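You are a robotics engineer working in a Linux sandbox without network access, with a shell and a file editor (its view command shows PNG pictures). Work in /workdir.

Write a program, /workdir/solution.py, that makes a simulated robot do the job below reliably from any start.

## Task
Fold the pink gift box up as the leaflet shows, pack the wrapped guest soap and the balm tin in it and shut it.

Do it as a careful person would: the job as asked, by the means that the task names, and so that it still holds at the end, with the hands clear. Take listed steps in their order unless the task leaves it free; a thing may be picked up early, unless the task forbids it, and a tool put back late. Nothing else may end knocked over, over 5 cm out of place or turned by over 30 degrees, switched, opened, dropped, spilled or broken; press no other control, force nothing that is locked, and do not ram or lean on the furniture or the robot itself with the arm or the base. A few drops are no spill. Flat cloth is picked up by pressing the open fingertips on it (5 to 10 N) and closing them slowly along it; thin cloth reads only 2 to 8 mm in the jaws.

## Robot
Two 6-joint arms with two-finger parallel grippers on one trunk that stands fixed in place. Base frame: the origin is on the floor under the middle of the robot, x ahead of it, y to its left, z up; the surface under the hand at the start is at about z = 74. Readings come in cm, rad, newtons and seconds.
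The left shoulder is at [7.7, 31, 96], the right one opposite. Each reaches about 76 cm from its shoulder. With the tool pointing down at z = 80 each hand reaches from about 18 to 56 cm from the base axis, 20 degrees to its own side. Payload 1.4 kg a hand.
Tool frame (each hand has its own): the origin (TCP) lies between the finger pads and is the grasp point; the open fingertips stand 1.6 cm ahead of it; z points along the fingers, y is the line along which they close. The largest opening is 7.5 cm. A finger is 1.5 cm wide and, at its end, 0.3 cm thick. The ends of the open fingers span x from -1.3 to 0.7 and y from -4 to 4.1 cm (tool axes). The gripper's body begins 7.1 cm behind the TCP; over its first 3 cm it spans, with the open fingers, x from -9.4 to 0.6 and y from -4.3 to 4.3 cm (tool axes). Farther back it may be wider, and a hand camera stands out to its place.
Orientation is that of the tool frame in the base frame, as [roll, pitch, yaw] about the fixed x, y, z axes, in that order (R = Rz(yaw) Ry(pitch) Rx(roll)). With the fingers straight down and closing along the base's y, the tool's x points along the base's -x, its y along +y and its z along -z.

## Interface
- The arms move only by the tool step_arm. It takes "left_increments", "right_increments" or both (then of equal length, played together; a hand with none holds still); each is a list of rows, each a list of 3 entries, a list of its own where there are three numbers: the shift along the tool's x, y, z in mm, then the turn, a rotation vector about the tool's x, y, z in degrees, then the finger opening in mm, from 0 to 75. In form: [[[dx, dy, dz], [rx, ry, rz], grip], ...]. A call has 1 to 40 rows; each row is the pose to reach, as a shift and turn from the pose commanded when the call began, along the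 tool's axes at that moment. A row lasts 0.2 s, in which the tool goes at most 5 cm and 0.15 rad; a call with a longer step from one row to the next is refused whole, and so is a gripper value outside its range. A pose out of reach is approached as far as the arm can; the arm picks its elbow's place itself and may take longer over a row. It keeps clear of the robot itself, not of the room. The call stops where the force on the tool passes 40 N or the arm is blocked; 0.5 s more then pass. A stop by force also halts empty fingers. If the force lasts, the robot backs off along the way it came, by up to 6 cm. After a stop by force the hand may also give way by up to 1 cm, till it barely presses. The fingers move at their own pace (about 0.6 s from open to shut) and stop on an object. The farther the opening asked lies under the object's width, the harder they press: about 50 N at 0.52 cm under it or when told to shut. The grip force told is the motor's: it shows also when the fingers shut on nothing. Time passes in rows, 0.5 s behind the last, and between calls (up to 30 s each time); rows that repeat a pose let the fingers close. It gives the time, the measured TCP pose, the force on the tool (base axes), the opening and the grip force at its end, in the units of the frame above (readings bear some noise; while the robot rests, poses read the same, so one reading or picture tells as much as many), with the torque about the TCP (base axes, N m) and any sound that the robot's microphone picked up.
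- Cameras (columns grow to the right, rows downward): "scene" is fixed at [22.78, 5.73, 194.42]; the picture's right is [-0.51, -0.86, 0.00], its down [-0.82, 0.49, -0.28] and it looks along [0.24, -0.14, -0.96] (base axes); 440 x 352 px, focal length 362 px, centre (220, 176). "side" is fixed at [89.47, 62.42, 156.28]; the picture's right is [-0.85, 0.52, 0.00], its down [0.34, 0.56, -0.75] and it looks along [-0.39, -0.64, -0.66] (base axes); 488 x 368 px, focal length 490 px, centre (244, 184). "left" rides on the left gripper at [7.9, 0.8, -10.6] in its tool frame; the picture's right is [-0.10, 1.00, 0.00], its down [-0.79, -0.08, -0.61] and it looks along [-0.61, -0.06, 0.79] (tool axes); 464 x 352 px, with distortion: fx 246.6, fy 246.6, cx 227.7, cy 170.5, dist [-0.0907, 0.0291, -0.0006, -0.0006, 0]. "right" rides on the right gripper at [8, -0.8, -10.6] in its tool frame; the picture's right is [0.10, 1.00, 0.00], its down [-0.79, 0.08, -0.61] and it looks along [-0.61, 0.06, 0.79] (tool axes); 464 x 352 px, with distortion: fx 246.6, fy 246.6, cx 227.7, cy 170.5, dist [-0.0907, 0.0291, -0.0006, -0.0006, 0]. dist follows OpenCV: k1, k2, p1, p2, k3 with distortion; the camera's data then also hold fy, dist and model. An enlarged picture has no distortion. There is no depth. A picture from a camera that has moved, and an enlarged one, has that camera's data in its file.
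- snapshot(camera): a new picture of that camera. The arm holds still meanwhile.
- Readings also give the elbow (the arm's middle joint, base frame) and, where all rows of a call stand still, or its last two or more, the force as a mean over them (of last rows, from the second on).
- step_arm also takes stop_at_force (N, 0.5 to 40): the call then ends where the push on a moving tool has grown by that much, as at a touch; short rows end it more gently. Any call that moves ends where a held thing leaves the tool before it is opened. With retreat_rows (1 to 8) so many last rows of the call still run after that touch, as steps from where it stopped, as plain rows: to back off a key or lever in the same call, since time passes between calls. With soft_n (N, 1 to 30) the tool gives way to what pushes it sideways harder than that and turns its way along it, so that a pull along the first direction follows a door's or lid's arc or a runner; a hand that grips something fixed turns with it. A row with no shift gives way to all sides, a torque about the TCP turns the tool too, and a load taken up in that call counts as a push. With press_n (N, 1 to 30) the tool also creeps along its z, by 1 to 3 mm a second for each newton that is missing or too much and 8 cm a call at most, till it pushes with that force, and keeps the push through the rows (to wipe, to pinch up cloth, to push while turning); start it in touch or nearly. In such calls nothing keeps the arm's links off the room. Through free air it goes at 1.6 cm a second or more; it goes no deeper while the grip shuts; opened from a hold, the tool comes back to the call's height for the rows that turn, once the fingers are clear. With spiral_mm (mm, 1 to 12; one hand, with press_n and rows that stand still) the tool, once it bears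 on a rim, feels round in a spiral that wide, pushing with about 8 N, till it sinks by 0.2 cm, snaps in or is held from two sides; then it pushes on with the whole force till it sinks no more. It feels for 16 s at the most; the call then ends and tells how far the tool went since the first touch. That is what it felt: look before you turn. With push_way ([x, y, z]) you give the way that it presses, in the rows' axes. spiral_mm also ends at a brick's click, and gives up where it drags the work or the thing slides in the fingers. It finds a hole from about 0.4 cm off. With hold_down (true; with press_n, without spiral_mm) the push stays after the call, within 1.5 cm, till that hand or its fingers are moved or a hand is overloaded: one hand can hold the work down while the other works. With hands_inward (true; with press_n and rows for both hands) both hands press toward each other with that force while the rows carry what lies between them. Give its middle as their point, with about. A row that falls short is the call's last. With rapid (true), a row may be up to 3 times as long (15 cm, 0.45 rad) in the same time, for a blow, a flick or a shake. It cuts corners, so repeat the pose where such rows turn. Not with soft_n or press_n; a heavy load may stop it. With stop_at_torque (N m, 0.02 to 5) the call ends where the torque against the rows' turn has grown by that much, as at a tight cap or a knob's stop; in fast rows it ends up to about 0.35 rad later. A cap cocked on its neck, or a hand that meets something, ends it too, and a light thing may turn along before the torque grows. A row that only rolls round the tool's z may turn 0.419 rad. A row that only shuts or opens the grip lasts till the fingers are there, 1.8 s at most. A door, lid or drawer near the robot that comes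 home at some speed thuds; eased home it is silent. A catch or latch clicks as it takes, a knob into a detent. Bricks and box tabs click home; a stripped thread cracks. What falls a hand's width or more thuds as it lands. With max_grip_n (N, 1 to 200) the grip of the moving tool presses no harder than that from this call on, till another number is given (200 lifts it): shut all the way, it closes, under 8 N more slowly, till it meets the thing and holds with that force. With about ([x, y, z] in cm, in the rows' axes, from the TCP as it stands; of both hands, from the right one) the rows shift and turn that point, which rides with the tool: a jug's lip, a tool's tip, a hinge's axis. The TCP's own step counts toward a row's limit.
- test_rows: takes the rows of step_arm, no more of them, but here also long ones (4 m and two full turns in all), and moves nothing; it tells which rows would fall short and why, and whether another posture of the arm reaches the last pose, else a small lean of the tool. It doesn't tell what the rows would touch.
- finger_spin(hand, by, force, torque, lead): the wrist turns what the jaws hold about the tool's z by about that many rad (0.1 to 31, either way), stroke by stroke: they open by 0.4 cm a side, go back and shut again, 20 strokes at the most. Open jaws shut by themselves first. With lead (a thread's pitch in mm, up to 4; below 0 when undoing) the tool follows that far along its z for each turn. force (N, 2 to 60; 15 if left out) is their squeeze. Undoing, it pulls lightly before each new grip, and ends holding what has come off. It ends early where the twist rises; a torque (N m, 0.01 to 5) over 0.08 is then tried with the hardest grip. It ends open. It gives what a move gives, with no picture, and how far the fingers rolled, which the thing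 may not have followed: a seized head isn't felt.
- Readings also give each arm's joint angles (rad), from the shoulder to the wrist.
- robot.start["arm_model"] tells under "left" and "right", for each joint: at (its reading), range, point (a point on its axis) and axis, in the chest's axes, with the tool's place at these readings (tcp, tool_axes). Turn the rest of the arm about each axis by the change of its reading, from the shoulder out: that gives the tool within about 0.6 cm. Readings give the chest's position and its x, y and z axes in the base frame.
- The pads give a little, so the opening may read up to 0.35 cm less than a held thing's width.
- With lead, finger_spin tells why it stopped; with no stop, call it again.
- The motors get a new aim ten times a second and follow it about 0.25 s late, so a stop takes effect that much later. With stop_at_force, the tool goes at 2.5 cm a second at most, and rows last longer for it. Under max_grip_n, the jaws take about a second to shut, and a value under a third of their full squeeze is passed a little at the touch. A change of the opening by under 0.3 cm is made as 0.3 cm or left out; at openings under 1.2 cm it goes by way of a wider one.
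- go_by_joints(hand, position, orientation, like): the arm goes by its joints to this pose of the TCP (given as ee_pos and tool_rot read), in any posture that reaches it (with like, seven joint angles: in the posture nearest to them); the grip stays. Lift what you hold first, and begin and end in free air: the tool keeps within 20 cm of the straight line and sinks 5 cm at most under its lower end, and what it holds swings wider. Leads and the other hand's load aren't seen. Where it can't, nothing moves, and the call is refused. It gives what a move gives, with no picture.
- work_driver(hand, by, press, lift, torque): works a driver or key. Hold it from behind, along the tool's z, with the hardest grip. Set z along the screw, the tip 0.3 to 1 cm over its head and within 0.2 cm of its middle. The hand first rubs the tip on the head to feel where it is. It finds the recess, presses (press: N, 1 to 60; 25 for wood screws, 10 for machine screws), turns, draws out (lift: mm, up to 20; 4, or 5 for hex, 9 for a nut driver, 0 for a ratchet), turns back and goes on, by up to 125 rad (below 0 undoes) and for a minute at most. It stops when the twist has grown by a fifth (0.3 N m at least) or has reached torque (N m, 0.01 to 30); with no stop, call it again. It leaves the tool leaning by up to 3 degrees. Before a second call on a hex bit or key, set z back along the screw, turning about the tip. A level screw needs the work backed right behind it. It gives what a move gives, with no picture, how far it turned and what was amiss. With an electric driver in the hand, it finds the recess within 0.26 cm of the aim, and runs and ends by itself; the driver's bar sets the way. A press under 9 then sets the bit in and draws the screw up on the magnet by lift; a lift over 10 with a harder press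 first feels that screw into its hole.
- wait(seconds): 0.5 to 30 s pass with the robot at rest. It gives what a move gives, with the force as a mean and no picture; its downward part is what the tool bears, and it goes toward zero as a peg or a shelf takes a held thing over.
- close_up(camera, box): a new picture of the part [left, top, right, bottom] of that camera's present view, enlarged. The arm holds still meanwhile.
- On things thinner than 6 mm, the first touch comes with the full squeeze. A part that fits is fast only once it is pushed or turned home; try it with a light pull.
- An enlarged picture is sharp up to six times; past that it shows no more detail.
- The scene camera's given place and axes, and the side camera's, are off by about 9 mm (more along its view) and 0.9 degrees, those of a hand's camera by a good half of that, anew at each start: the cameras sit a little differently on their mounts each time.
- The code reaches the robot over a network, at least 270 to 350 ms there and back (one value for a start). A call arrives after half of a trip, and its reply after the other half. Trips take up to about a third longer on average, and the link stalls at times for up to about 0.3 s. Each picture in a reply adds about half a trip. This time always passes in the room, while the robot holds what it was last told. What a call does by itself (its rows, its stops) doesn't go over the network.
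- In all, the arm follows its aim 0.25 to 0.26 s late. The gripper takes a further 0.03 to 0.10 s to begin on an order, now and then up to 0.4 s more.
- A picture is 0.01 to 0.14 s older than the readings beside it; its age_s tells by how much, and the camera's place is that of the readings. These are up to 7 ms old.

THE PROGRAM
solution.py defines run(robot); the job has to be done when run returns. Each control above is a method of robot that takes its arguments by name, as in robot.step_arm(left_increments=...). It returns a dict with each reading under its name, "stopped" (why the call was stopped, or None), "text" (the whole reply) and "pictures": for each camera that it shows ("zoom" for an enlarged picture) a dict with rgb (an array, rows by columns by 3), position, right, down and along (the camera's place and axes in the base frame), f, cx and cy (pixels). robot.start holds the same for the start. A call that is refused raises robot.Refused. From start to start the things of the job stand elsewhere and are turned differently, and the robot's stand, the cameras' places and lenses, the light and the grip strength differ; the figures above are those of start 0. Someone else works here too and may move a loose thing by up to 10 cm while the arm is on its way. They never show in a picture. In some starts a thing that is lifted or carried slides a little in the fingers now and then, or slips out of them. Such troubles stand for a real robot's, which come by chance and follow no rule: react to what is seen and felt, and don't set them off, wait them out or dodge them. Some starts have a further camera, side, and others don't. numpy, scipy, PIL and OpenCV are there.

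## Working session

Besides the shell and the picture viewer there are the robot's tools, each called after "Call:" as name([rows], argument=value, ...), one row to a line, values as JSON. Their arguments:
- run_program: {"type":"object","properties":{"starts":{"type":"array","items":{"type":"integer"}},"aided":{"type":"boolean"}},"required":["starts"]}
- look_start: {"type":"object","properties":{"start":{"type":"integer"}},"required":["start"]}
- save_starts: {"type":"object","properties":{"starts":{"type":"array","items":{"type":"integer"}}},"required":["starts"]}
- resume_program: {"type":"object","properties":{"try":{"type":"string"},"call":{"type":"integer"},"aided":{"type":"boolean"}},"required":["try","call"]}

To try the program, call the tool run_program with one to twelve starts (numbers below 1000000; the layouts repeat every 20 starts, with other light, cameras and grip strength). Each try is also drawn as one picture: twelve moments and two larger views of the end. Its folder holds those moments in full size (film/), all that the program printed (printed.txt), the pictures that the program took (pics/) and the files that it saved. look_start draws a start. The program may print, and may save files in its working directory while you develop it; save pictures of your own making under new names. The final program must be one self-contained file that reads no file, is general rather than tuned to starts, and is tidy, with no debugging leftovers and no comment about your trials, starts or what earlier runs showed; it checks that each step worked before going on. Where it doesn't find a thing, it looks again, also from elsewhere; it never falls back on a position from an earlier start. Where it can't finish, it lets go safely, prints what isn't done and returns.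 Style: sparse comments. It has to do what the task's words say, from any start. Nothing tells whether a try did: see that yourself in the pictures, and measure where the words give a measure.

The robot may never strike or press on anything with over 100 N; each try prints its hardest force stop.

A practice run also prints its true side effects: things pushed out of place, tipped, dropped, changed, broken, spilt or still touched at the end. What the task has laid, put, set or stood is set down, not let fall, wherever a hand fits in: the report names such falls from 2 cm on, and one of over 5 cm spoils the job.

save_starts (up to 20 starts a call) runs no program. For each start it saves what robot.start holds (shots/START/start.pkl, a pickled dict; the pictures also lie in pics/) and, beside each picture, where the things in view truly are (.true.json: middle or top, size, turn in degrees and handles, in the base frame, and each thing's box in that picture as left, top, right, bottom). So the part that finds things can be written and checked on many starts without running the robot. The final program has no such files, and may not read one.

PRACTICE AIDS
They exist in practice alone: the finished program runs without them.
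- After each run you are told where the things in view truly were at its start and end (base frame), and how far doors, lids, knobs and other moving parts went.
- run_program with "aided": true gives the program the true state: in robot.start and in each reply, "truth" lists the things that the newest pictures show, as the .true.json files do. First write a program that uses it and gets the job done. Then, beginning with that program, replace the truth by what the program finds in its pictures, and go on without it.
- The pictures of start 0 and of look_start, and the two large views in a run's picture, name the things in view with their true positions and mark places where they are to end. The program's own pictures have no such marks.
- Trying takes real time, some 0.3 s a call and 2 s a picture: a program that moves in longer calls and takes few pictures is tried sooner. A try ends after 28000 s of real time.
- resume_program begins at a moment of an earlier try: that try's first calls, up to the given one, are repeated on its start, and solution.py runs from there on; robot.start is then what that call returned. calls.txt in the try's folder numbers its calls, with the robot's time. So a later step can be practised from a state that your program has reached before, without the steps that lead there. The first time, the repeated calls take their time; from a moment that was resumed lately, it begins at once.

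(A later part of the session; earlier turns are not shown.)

Call:
run_program(starts=[217,200,201,37], aided=true)

```text
start 217: the program ran to its end; ended at 712 s after 270 calls; force stops 0; side effects: none; picture: runs/098_start217/film.png
truly, at the start (base frame, cm): pink gift box middle [27.7, -22.4, 74.1], turned -54.0 degrees; wrapped guest soap middle [33.1, 11.9, 75.4], turned 133.0 degrees; pink gift box inside top [28.0, -22.2, 74.3], turned -54.0 degrees; balm tin middle [26.7, 18.8, 75.3], turned 133.0 degrees; pink gift box back wall middle [35.0, -17.1, 74.1], turned to -0.0 degrees (shut 90.0, open 0.0); pink gift box right back ear middle [41.4, -26.1, 74.1], turned to 0.0 degrees (shut 90.0, open 0.0); pink gift box right outer wall middle [34.9, -32.3, 74.1], turned to -0.0 degrees (shut 90.0, open 0.0); pink gift box front wall middle [20.4, -27.7, 74.1], turned to 0.0 degrees (shut 90.0, open 0.0); pink gift box right wall top middle [37.1, -35.3, 74.1], turned to 0.0 degrees (shut 90.0, open 0.0); pink gift box lid middle [42.2, -11.8, 74.1], turned to -0.0 degrees (shut 90.0, open 0.0); pink gift box right front ear middle [27.0, -36.5, 74.1], turned to -0.0 degrees (shut 90.0, open 0.0); pink gift box left back ear middle [28.4, -8.3, 74.1], turned to 0.0 degrees (shut 90.0, open 0.0); pink gift box right lid wing middle [48.2, -20.1, 74.1], turned to 0.0 degrees (shut 90.0, open 0.0); pink gift box left outer wall middle [20.5, -12.5, 74.1], turned to -0.0 degrees (shut 90.0, open 0.0); pink gift box right inner wall middle [39.3, -38.3, 74.1], turned to 0.0 degrees (shut 90.0, open 0.0); pink gift box left front ear middle [14.0, -18.7, 74.1], turned to -0.0 degrees (shut 90.0, open 0.0)
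truly, at the end (base frame, cm): pink gift box middle [37.1, -21.3, 74.1], turned -170.0 degrees; wrapped guest soap middle [33.1, 11.9, 75.4], turned 133.0 degrees; pink gift box inside top [37.2, -21.7, 74.3], turned -170.0 degrees; balm tin middle [26.7, 18.8, 75.3], turned 133.0 degrees; pink gift box tuck flap middle [39.5, -34.5, 93.4], turned to -1.2 degrees (shut 90.0, open 0.0); pink gift box right lid wing middle [28.8, -32.9, 85.7], turned to 0.1 degrees (shut 90.0, open 0.0); pink gift box lid middle [38.9, -31.0, 85.7], turned to -7.2 degrees (shut 90.0, open 0.0); pink gift box left lid wing middle [48.9, -29.2, 85.7], turned to 0.2 degrees (shut 90.0, open 0.0); pink gift box right back ear middle [27.7, -30.5, 77.1], turned to -17.0 degrees (shut 90.0, open 0.0); pink gift box back wall middle [38.3, -27.9, 77.4], turned to 73.1 degrees (shut 90.0, open 0.0); pink gift box left back ear middle [49.2, -26.5, 77.1], turned to -16.8 degrees (shut 90.0, open 0.0); pink gift box right outer wall middle [25.1, -23.6, 74.2], turned to 0.0 degrees (shut 90.0, open 0.0); pink gift box right wall top middle [21.4, -24.2, 74.2], turned to 0.0 degrees (shut 90.0, open 0.0); pink gift box right inner wall middle [17.8, -24.9, 74.2], turned to -0.1 degrees (shut 90.0, open 0.0); pink gift box right front ear middle [24.8, -15.5, 76.5], turned to 0.0 degrees (shut 90.0, open 0.0); pink gift box left outer wall middle [49.2, -19.1, 74.2], turned to 0.1 degrees (shut 90.0, open 0.0)
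truly, parts that move: pink gift box back wall turns from 90 (shut) to 0 (open) degrees: -0 at the start, -0 to 150.6 on the way, 73.1 at the end; pink gift box right back ear turns from 90 (shut) to 0 (open) degrees: 0 at the start, -39.2 to 0.2 on the way, -17 at the end; pink gift box right outer wall turns from 90 (shut) to 0 (open) degrees: -0 at the start, -0 to 0.2 on the way, 0 at the end; pink gift box front wall turns from 90 (shut) to 0 (open) degrees: 0 at the start, 0 to 92.1 on the way, 45.1 at the end; pink gift box right wall top turns from 90 (shut) to 0 (open) degrees: 0 at the start, 0 to 0.2 on the way, 0 at the end; pink gift box lid turns from 90 (shut) to 0 (open) degrees: -0 at the start, -22.6 to 15.8 on the way, -7.2 at the end; pink gift box right front ear turns from 90 (shut) to 0 (open) degrees: -0 at the start, -0 to 0.1 on the way, 0 at the end; pink gift box left back ear turns from 90 (shut) to 0 (open) degrees: 0 at the start, -39.2 to 0.2 on the way, -16.8 at the end
DONE crease_wall front t=712 n=270 cpu=275 {}

start 200: the program ran to its end; ended at 663 s after 261 calls; force stops 0; side effects: none; picture: runs/098_start200/film.png
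truly, at the start (base frame, cm): pink gift box middle [34.4, -16.0, 74.1], turned -79.0 degrees; wrapped guest soap middle [47.0, 21.3, 75.4], turned -112.0 degrees; pink gift box inside top [34.8, -15.9, 74.3], turned -79.0 degrees; balm tin middle [43.5, 12.5, 75.3], turned -112.0 degrees; pink gift box front wall middle [25.5, -17.7, 74.1], turned to 0.0 degrees (shut 90.0, open 0.0); pink gift box right front ear middle [27.7, -28.5, 74.1], turned to -0.0 degrees (shut 90.0, open 0.0); pink gift box left front ear middle [23.6, -6.8, 74.1], turned to -0.0 degrees (shut 90.0, open 0.0); pink gift box right outer wall middle [36.7, -28.0, 74.1], turned to -0.0 degrees (shut 90.0, open 0.0); pink gift box left outer wall middle [32.1, -3.9, 74.1], turned to -0.0 degrees (shut 90.0, open 0.0); pink gift box back wall middle [43.3, -14.3, 74.1], turned to -0.0 degrees (shut 90.0, open 0.0); pink gift box right wall top middle [37.4, -31.7, 74.1], turned to 0.0 degrees (shut 90.0, open 0.0); pink gift box left wall top middle [31.4, -0.3, 74.1], turned to 0.0 degrees (shut 90.0, open 0.0); pink gift box right back ear middle [45.2, -25.1, 74.1], turned to 0.0 degrees (shut 90.0, open 0.0); pink gift box left back ear middle [41.1, -3.5, 74.1], turned to 0.0 degrees (shut 90.0, open 0.0); pink gift box right inner wall middle [38.1, -35.3, 74.1], turned to 0.0 degrees (shut 90.0, open 0.0); pink gift box left inner wall middle [30.7, 3.3, 74.1], turned to 0.0 degrees (shut 90.0, open 0.0)
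truly, at the end (base frame, cm): pink gift box middle [39.7, -14.4, 74.1], turned -155.0 degrees; wrapped guest soap middle [47.0, 21.3, 75.4], turned -112.0 degrees; pink gift box inside top [39.9, -14.7, 74.3], turned -155.0 degrees; balm tin middle [43.5, 12.5, 75.3], turned -112.0 degrees; pink gift box right lid wing middle [34.1, -26.2, 86.1], turned to 0.1 degrees (shut 90.0, open 0.0); pink gift box tuck flap middle [44.3, -24.0, 94.3], turned to -1.3 degrees (shut 90.0, open 0.0); pink gift box right back ear middle [33.0, -25.4, 77.2], turned to -21.0 degrees (shut 90.0, open 0.0); pink gift box lid middle [43.3, -21.9, 86.1], turned to -6.7 degrees (shut 90.0, open 0.0); pink gift box back wall middle [42.4, -20.0, 77.5], turned to 80.7 degrees (shut 90.0, open 0.0); pink gift box right inner wall middle [22.0, -22.8, 74.2], turned to -0.0 degrees (shut 90.0, open 0.0); pink gift box right wall top middle [25.3, -21.2, 74.2], turned to 0.1 degrees (shut 90.0, open 0.0); pink gift box right outer wall middle [28.7, -19.6, 74.2], turned to 0.1 degrees (shut 90.0, open 0.0); pink gift box left lid wing middle [52.5, -17.5, 86.1], turned to 0.2 degrees (shut 90.0, open 0.0); bamboo tray middle [45.4, 17.4, 74.6], turned -112.0 degrees; pink gift box left back ear middle [52.6, -16.1, 77.2], turned to -21.0 degrees (shut 90.0, open 0.0); pink gift box right front ear middle [26.4, -12.0, 76.5], turned to 0.0 degrees (shut 90.0, open 0.0)
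truly, parts that move: pink gift box front wall turns from 90 (shut) to 0 (open) degrees: 0 at the start, 0 to 93.1 on the way, 46 at the end; pink gift box right front ear turns from 90 (shut) to 0 (open) degrees: -0 at the start, -0 to 0.1 on the way, 0 at the end; pink gift box left front ear turns from 90 (shut) to 0 (open) degrees: -0 at the start, -0 to 0.1 on the way, 0 at the end; pink gift box right outer wall turns from 90 (shut) to 0 (open) degrees: -0 at the start, -0 to 0.1 on the way, 0.1 at the end; pink gift box left outer wall turns from 90 (shut) to 0 (open) degrees: -0 at the start, -0 to 0.1 on the way, 0 at the end; pink gift box back wall turns from 90 (shut) to 0 (open) degrees: -0 at the start, -0 to 152.6 on the way, 80.7 at the end; pink gift box right wall top turns from 90 (shut) to 0 (open) degrees: 0 at the start, 0 to 0.2 on the way, 0.1 at the end; pink gift box left wall top turns from 90 (shut) to 0 (open) degrees: 0 at the start, -0.2 to 0 on the way, -0 at the end
DONE crease_wall front t=663 n=261 cpu=144 {}

start 201: the program ran to its end; ended at 548 s after 244 calls; force stops 0; side effects: none; picture: runs/098_start201/film.png
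truly, at the start (base frame, cm): pink gift box middle [36.3, -14.6, 74.1], turned -77.0 degrees; wrapped guest soap middle [44.2, 16.7, 75.4], turned 73.0 degrees; pink gift box inside top [36.7, -14.5, 74.3], turned -77.0 degrees; balm tin middle [47.0, 25.7, 75.3], turned 73.0 degrees; pink gift box front wall middle [27.5, -16.6, 74.1], turned to 0.0 degrees (shut 90.0, open 0.0); pink gift box right outer wall middle [39.1, -26.5, 74.1], turned to -0.0 degrees (shut 90.0, open 0.0); pink gift box back wall middle [45.1, -12.5, 74.1], turned to -0.0 degrees (shut 90.0, open 0.0); pink gift box right front ear middle [30.1, -27.3, 74.1], turned to -0.0 degrees (shut 90.0, open 0.0); pink gift box right back ear middle [47.5, -23.2, 74.1], turned to 0.0 degrees (shut 90.0, open 0.0); pink gift box right wall top middle [40.0, -30.1, 74.1], turned to 0.0 degrees (shut 90.0, open 0.0); pink gift box left outer wall middle [33.4, -2.6, 74.1], turned to -0.0 degrees (shut 90.0, open 0.0); pink gift box left front ear middle [25.0, -5.9, 74.1], turned to -0.0 degrees (shut 90.0, open 0.0); pink gift box left back ear middle [42.4, -1.8, 74.1], turned to 0.0 degrees (shut 90.0, open 0.0); pink gift box right inner wall middle [40.8, -33.7, 74.1], turned to 0.0 degrees (shut 90.0, open 0.0); pink gift box left wall top middle [32.6, 1.0, 74.1], turned to 0.0 degrees (shut 90.0, open 0.0); pink gift box lid middle [53.7, -10.4, 74.1], turned to -0.0 degrees (shut 90.0, open 0.0)
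truly, at the end (base frame, cm): pink gift box middle [40.1, -13.4, 74.1], turned -155.0 degrees; wrapped guest soap middle [44.2, 16.7, 75.4], turned 73.0 degrees; pink gift box inside top [40.3, -13.8, 74.3], turned -155.0 degrees; balm tin middle [47.0, 25.7, 75.3], turned 73.0 degrees; pink gift box right lid wing middle [34.2, -24.9, 86.2], turned to 0.1 degrees (shut 90.0, open 0.0); pink gift box tuck flap middle [44.4, -22.6, 94.4], turned to -1.3 degrees (shut 90.0, open 0.0); pink gift box right back ear middle [33.4, -24.5, 77.3], turned to -26.4 degrees (shut 90.0, open 0.0); pink gift box lid middle [43.5, -20.5, 86.2], turned to -8.4 degrees (shut 90.0, open 0.0); pink gift box right inner wall middle [22.3, -21.8, 74.2], turned to -0.0 degrees (shut 90.0, open 0.0); pink gift box right wall top middle [25.7, -20.2, 74.2], turned to 0.0 degrees (shut 90.0, open 0.0); pink gift box back wall middle [42.7, -18.9, 77.5], turned to 83.4 degrees (shut 90.0, open 0.0); pink gift box right outer wall middle [29.0, -18.6, 74.2], turned to 0.0 degrees (shut 90.0, open 0.0); bamboo tray middle [45.4, 20.7, 74.6], turned 73.0 degrees; pink gift box left lid wing middle [52.7, -16.2, 86.2], turned to 0.2 degrees (shut 90.0, open 0.0); pink gift box right front ear middle [26.8, -10.9, 76.5], turned to 0.0 degrees (shut 90.0, open 0.0); pink gift box left back ear middle [52.9, -15.3, 77.3], turned to -26.4 degrees (shut 90.0, open 0.0)
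truly, parts that move: pink gift box front wall turns from 90 (shut) to 0 (open) degrees: 0 at the start, 0 to 91.4 on the way, 45 at the end; pink gift box right outer wall turns from 90 (shut) to 0 (open) degrees: -0 at the start, -0 to 0.2 on the way, 0 at the end; pink gift box back wall turns from 90 (shut) to 0 (open) degrees: -0 at the start, -0 to 155.3 on the way, 83.4 at the end; pink gift box right front ear turns from 90 (shut) to 0 (open) degrees: -0 at the start, -0 to 0.1 on the way, 0 at the end; pink gift box right back ear turns from 90 (shut) to 0 (open) degrees: 0 at the start, -55.8 to 0.1 on the way, -26.4 at the end; pink gift box right wall top turns from 90 (shut) to 0 (open) degrees: 0 at the start, 0 to 0.2 on the way, 0 at the end; pink gift box left outer wall turns from 90 (shut) to 0 (open) degrees: -0 at the start, -0 to 0.2 on the way, 0 at the end; pink gift box left front ear turns from 90 (shut) to 0 (open) degrees: -0 at the start, -0 to 0.1 on the way, 0.1 at the end
DONE crease_wall front t=548 n=244 cpu=110 {}

start 37: the program ran to its end; ended at 576 s after 233 calls; force stops 0; side effects: none; picture: runs/098_start37/film.png
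truly, at the start (base frame, cm): pink gift box middle [27.7, -22.4, 74.1], turned -54.0 degrees; wrapped guest soap middle [33.1, 11.9, 75.4], turned 133.0 degrees; pink gift box inside top [28.0, -22.2, 74.3], turned -54.0 degrees; balm tin middle [26.7, 18.8, 75.3], turned 133.0 degrees; pink gift box right outer wall middle [34.9, -32.3, 74.1], turned to -0.0 degrees (shut 90.0, open 0.0); pink gift box back wall middle [35.0, -17.1, 74.1], turned to -0.0 degrees (shut 90.0, open 0.0); pink gift box right back ear middle [41.4, -26.1, 74.1], turned to 0.0 degrees (shut 90.0, open 0.0); pink gift box front wall middle [20.4, -27.7, 74.1], turned to 0.0 degrees (shut 90.0, open 0.0); pink gift box right wall top middle [37.1, -35.3, 74.1], turned to 0.0 degrees (shut 90.0, open 0.0); pink gift box right front ear middle [27.0, -36.5, 74.1], turned to -0.0 degrees (shut 90.0, open 0.0); pink gift box right inner wall middle [39.3, -38.3, 74.1], turned to 0.0 degrees (shut 90.0, open 0.0); pink gift box left outer wall middle [20.5, -12.5, 74.1], turned to -0.0 degrees (shut 90.0, open 0.0); pink gift box left back ear middle [28.4, -8.3, 74.1], turned to 0.0 degrees (shut 90.0, open 0.0); pink gift box lid middle [42.2, -11.8, 74.1], turned to -0.0 degrees (shut 90.0, open 0.0); pink gift box right lid wing middle [48.2, -20.1, 74.1], turned to 0.0 degrees (shut 90.0, open 0.0); pink gift box left front ear middle [14.0, -18.7, 74.1], turned to -0.0 degrees (shut 90.0, open 0.0)
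truly, at the end (base frame, cm): pink gift box middle [39.4, -10.6, 74.1], turned 176.0 degrees; wrapped guest soap middle [33.1, 11.9, 75.4], turned 133.0 degrees; pink gift box inside top [39.3, -11.0, 74.3], turned 176.0 degrees; balm tin middle [26.7, 18.8, 75.3], turned 133.0 degrees; pink gift box tuck flap middle [38.4, -25.2, 92.9], turned to -0.5 degrees (shut 90.0, open 0.0); pink gift box lid middle [38.7, -21.6, 85.2], turned to 1.1 degrees (shut 90.0, open 0.0); pink gift box right lid wing middle [28.5, -20.9, 85.2], turned to -0.5 degrees (shut 90.0, open 0.0); pink gift box left lid wing middle [48.9, -22.2, 85.2], turned to -1.2 degrees (shut 90.0, open 0.0); pink gift box back wall middle [38.9, -17.7, 77.2], turned to 63.6 degrees (shut 90.0, open 0.0); pink gift box right back ear middle [27.9, -17.2, 76.9], turned to -7.2 degrees (shut 90.0, open 0.0); pink gift box left back ear middle [49.9, -18.6, 76.9], turned to -6.8 degrees (shut 90.0, open 0.0); bamboo tray middle [30.2, 15.0, 74.6], turned 133.0 degrees; gift box leaflet middle [70.8, -33.5, 87.3], turned -100.0 degrees; pink gift box right outer wall middle [27.1, -9.8, 74.2], turned to 0.0 degrees (shut 90.0, open 0.0)
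truly, parts that move: pink gift box right outer wall turns from 90 (shut) to 0 (open) degrees: -0 at the start, -0 to 1.1 on the way, 0 at the end; pink gift box back wall turns from 90 (shut) to 0 (open) degrees: -0 at the start, -0 to 147.1 on the way, 63.6 at the end; pink gift box right back ear turns from 90 (shut) to 0 (open) degrees: 0 at the start, -25.5 to 0.1 on the way, -7.2 at the end; pink gift box front wall turns from 90 (shut) to 0 (open) degrees: 0 at the start, -0.6 to 94.9 on the way, 46.9 at the end; pink gift box right wall top turns from 90 (shut) to 0 (open) degrees: 0 at the start, 0 to 0 on the way, 0 at the end; pink gift box right front ear turns from 90 (shut) to 0 (open) degrees: -0 at the start, -0 to 0.1 on the way, 0.1 at the end; pink gift box right inner wall turns from 90 (shut) to 0 (open) degrees: 0 at the start, 0 to 0 on the way, -0 at the end; pink gift box left outer wall turns from 90 (shut) to 0 (open) degrees: -0 at the start, -0 to 0.1 on the way, 0 at the end
Trying again: the box has moved
DONE crease_wall front t=576 n=233 cpu=726 {('raise_wall', 'front'): 2}
```

```bash
cd /workdir; ls; wc -l src/*
```

```text
__pycache__
box0.py
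cal.pkl
ck
dbg.py
dev.py
ed.py
env.py
ex
final_097.py
geo.py
kin0.py
lastp.py
layouts.pkl
lg.py
lib0.py
lint.py
mk.sh
ml.sh
mock.py
mont.py
pics
rect.py
res41.pkl
runs
shots
solution.py
src
src_082
src_086
src_087
src_088
src_091
src_092
src_093
src_097
src_old_ctx7
start0
t1.py
t10.py
t11.py
t12.py
t13.py
t14.py
t15.py
t16.py
t17.py
t18.py
t19.py
t2.py
t20.py
t21.py
t22.py
t23.py
t24.py
t25.py
t26.py
t27.py
t28.py
t3.py
t30.py
t31.py
t32.py
t33.py
t34.py
t35.py
t36.py
t37.py
t38.py
t4.py
t40.py
t41.py
t42.py
t43.py
t44.py
t45.py
t46.py
t47.py
t48.py
t49.py
t5.py
t50.py
t51.py
t52.py
t53.py
t54.py
t55.py
t56.py
t57.py
t58.py
t59.py
t6.py
t60.py
t61.py
t62.py
t63.py
t64.py
t65.py
t66.py
t67.py
t68.py
t69.py
t7.py
t70.py
t71.py
t72.py
t73.py
t74.py
t75.py
t76.py
t77.py
t78.py
t79.py
t8.py
t80.py
t9.py
tq.sh
tr.py
v
vis0.py
    94 src/10_geom.py
   126 src/20_box.py
   296 src/30_vision.py
   204 src/35_track.py
   196 src/40_arm.py
   249 src/50_rig.py
   205 src/55_plan.py
   401 src/60_moves.py
   367 src/70_job.py
   424 src/80_steps.py
    23 src/90_run.py
  2585 total
```

```bash
cd /workdir; ./lg.py '098:217' - 200 | head -120
```

```text
== 098_start217
cal x=25.7 y=-22.4 yaw=36.3 gauge [-2.09 -0.15 0 0 0 0.01] n 49 raise_wall back drag [35 -15 -100]  => x=28.6 y=-26.5 yaw=-2.1 [n64]
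drag [35 -15 -100]  => x=24.8 y=-24.4 yaw=-32.8 [n79]
drag [35 -15 -100]  => x=31.6 y=-23.7 yaw=-67.8 [n95]
drag [35 -15 -100]  => x=34.1 y=-16.4 yaw=-94.2 [n111]
r1.0/2.0 ~97>43 lag0.6  => back=43 lid=4 [n151]
crease_wall back r1.1/0.4 ~136>136 lag0.5 142 lag0.5 ~146/4>146/-7 lag0.4 ~151>88 lag0.8  => back=88 lid=-7 tuck=-1 beL=-18 beR=-18 y=-14.5 [n196]
raise_wall front drag [35 -22 -74]  => back=83 x=34.5 y=-19.7 yaw=-82.2 [n211]
drag [35 -22 -74]  => x=35.0 y=-20.8 yaw=-76.8 [n225]
r-0.1/-0.1 ~92>45 lag1.3  => front=45 back=73 y=-21.2 yaw=-79.3 [n266]
crease_wall front => 
```

```bash
cd /workdir; ./lg.py '098:37' - 200 | head -60; ./lg.py '098:200' - 200; ./lg.py '098:201' - 200; ls runs | tail -20
```

```text
== 098_start37
cal x=25.7 y=-22.7 yaw=36.2 gauge [-2.09 -0.39 0 0 0 0] n 45 raise_wall back drag [37 -15 -100]  => x=28.0 y=-25.7 yaw=-8.5 [n58]
drag [37 -15 -100]  => x=29.7 y=-27.1 yaw=-47.9 [n72]
drag [37 -15 -100] err86 tR+77  => x=32.5 y=-17.7 yaw=-86.0 [n86]
r0.8/1.4 ~74>32 lag1.1 err128 tR+76  => back=32 lid=23 [n128]
crease_wall back r0.9/-0.3 ~136>136 lag1.3 139 lag0.8 ~141/22>141/-1 lag0.3 ~147>86 lag0.9 err174 tR+63  => back=86 lid=0 tuck=-1 beL=-10 beR=-10 x=32.2 y=-15.0 [n174]
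raise_wall front r0.2/-0.2 MOVED [5.1 4 -2.5] err [0 -0.5 0.5] !! back off err190 back+16 lid-21 wL-15 wR-21  => back=62 lid=2 beL=-7 beR=-7 x=37.2 y=-10.5 yaw=-92.0 [n190]
raise_wall front r0.1/0.5 ~95>47 lag1.3 err229 lid-6  => front=47 [n229]
crease_wall front => 
== 098_start200
cal x=33.5 y=-16.4 yaw=9.7 gauge [-0.56 0.26 0 0 0 -0.02] n 49 raise_wall back drag [39 -15 -100]  => y=-18.8 yaw=-13.1 [n64]
drag [39 -15 -100]  => x=37.3 y=-21.1 yaw=-56.3 [n79]
drag [39 -15 -100]  => x=38.0 y=-15.5 yaw=-94.9 [n95]
r0.9/2.2 ~98>43 lag0.7  => back=43 lid=5 [n139]
crease_wall back drag [37 -21 -100]  => back=40 x=37.4 y=-20.1 yaw=-102.9 [n154]
r0.9/0.4 ~136>136 lag0.6 142 lag0.5 ~146/5>146/-7 lag0.7 ~153>89 lag0.8  => back=89 lid=-7 tuck=-1 beL=-21 beR=-21 x=37.7 y=-18.9 [n202]
raise_wall front drag [39 -13 -62]  => back=81 x=38.9 y=-14.7 yaw=-64.7 [n217]
r0.6/0.8 ~93>46 lag1.4  => front=46 [n257]
crease_wall front => 
== 098_start201
cal x=36.7 y=-14.5 yaw=13.4 gauge [0.28 -0.1 0 0 0 0.01] n 49 raise_wall back drag [39 -15 -100]  => x=35.7 y=-18.8 yaw=-16.9 [n64]
drag [39 -15 -100]  => x=38.0 y=-20.7 yaw=-53.3 [n79]
drag [39 -15 -100]  => y=-15.2 yaw=-92.0 [n95]
r1.0/2.2 ~98>43 lag0.8  => back=43 lid=5 [n137]
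crease_wall back r0.9/0.7 ~139>139 lag0.7 143 lag0.5 ~148/5>148/-9 lag0.8 ~155>90 lag1.3  => back=90 lid=-8 tuck=-1 beL=-26 beR=-26 y=-13.9 [n183]
raise_wall front drag [41 -13 -62]  => back=84 x=40.2 y=-13.2 yaw=-63.2 [n199]
r0.5/0.8 ~91>45 lag1.5  => front=45 [n240]
crease_wall front => 
092_start38
092_start39
094_start24
094_start25
094_start26
094_start34
094_start36
094_start39
095_start34
096_start34
097_start200
097_start201
097_start203
097_start214
097_start217
097_start219
098_start200
098_start201
098_start217
098_start37
```

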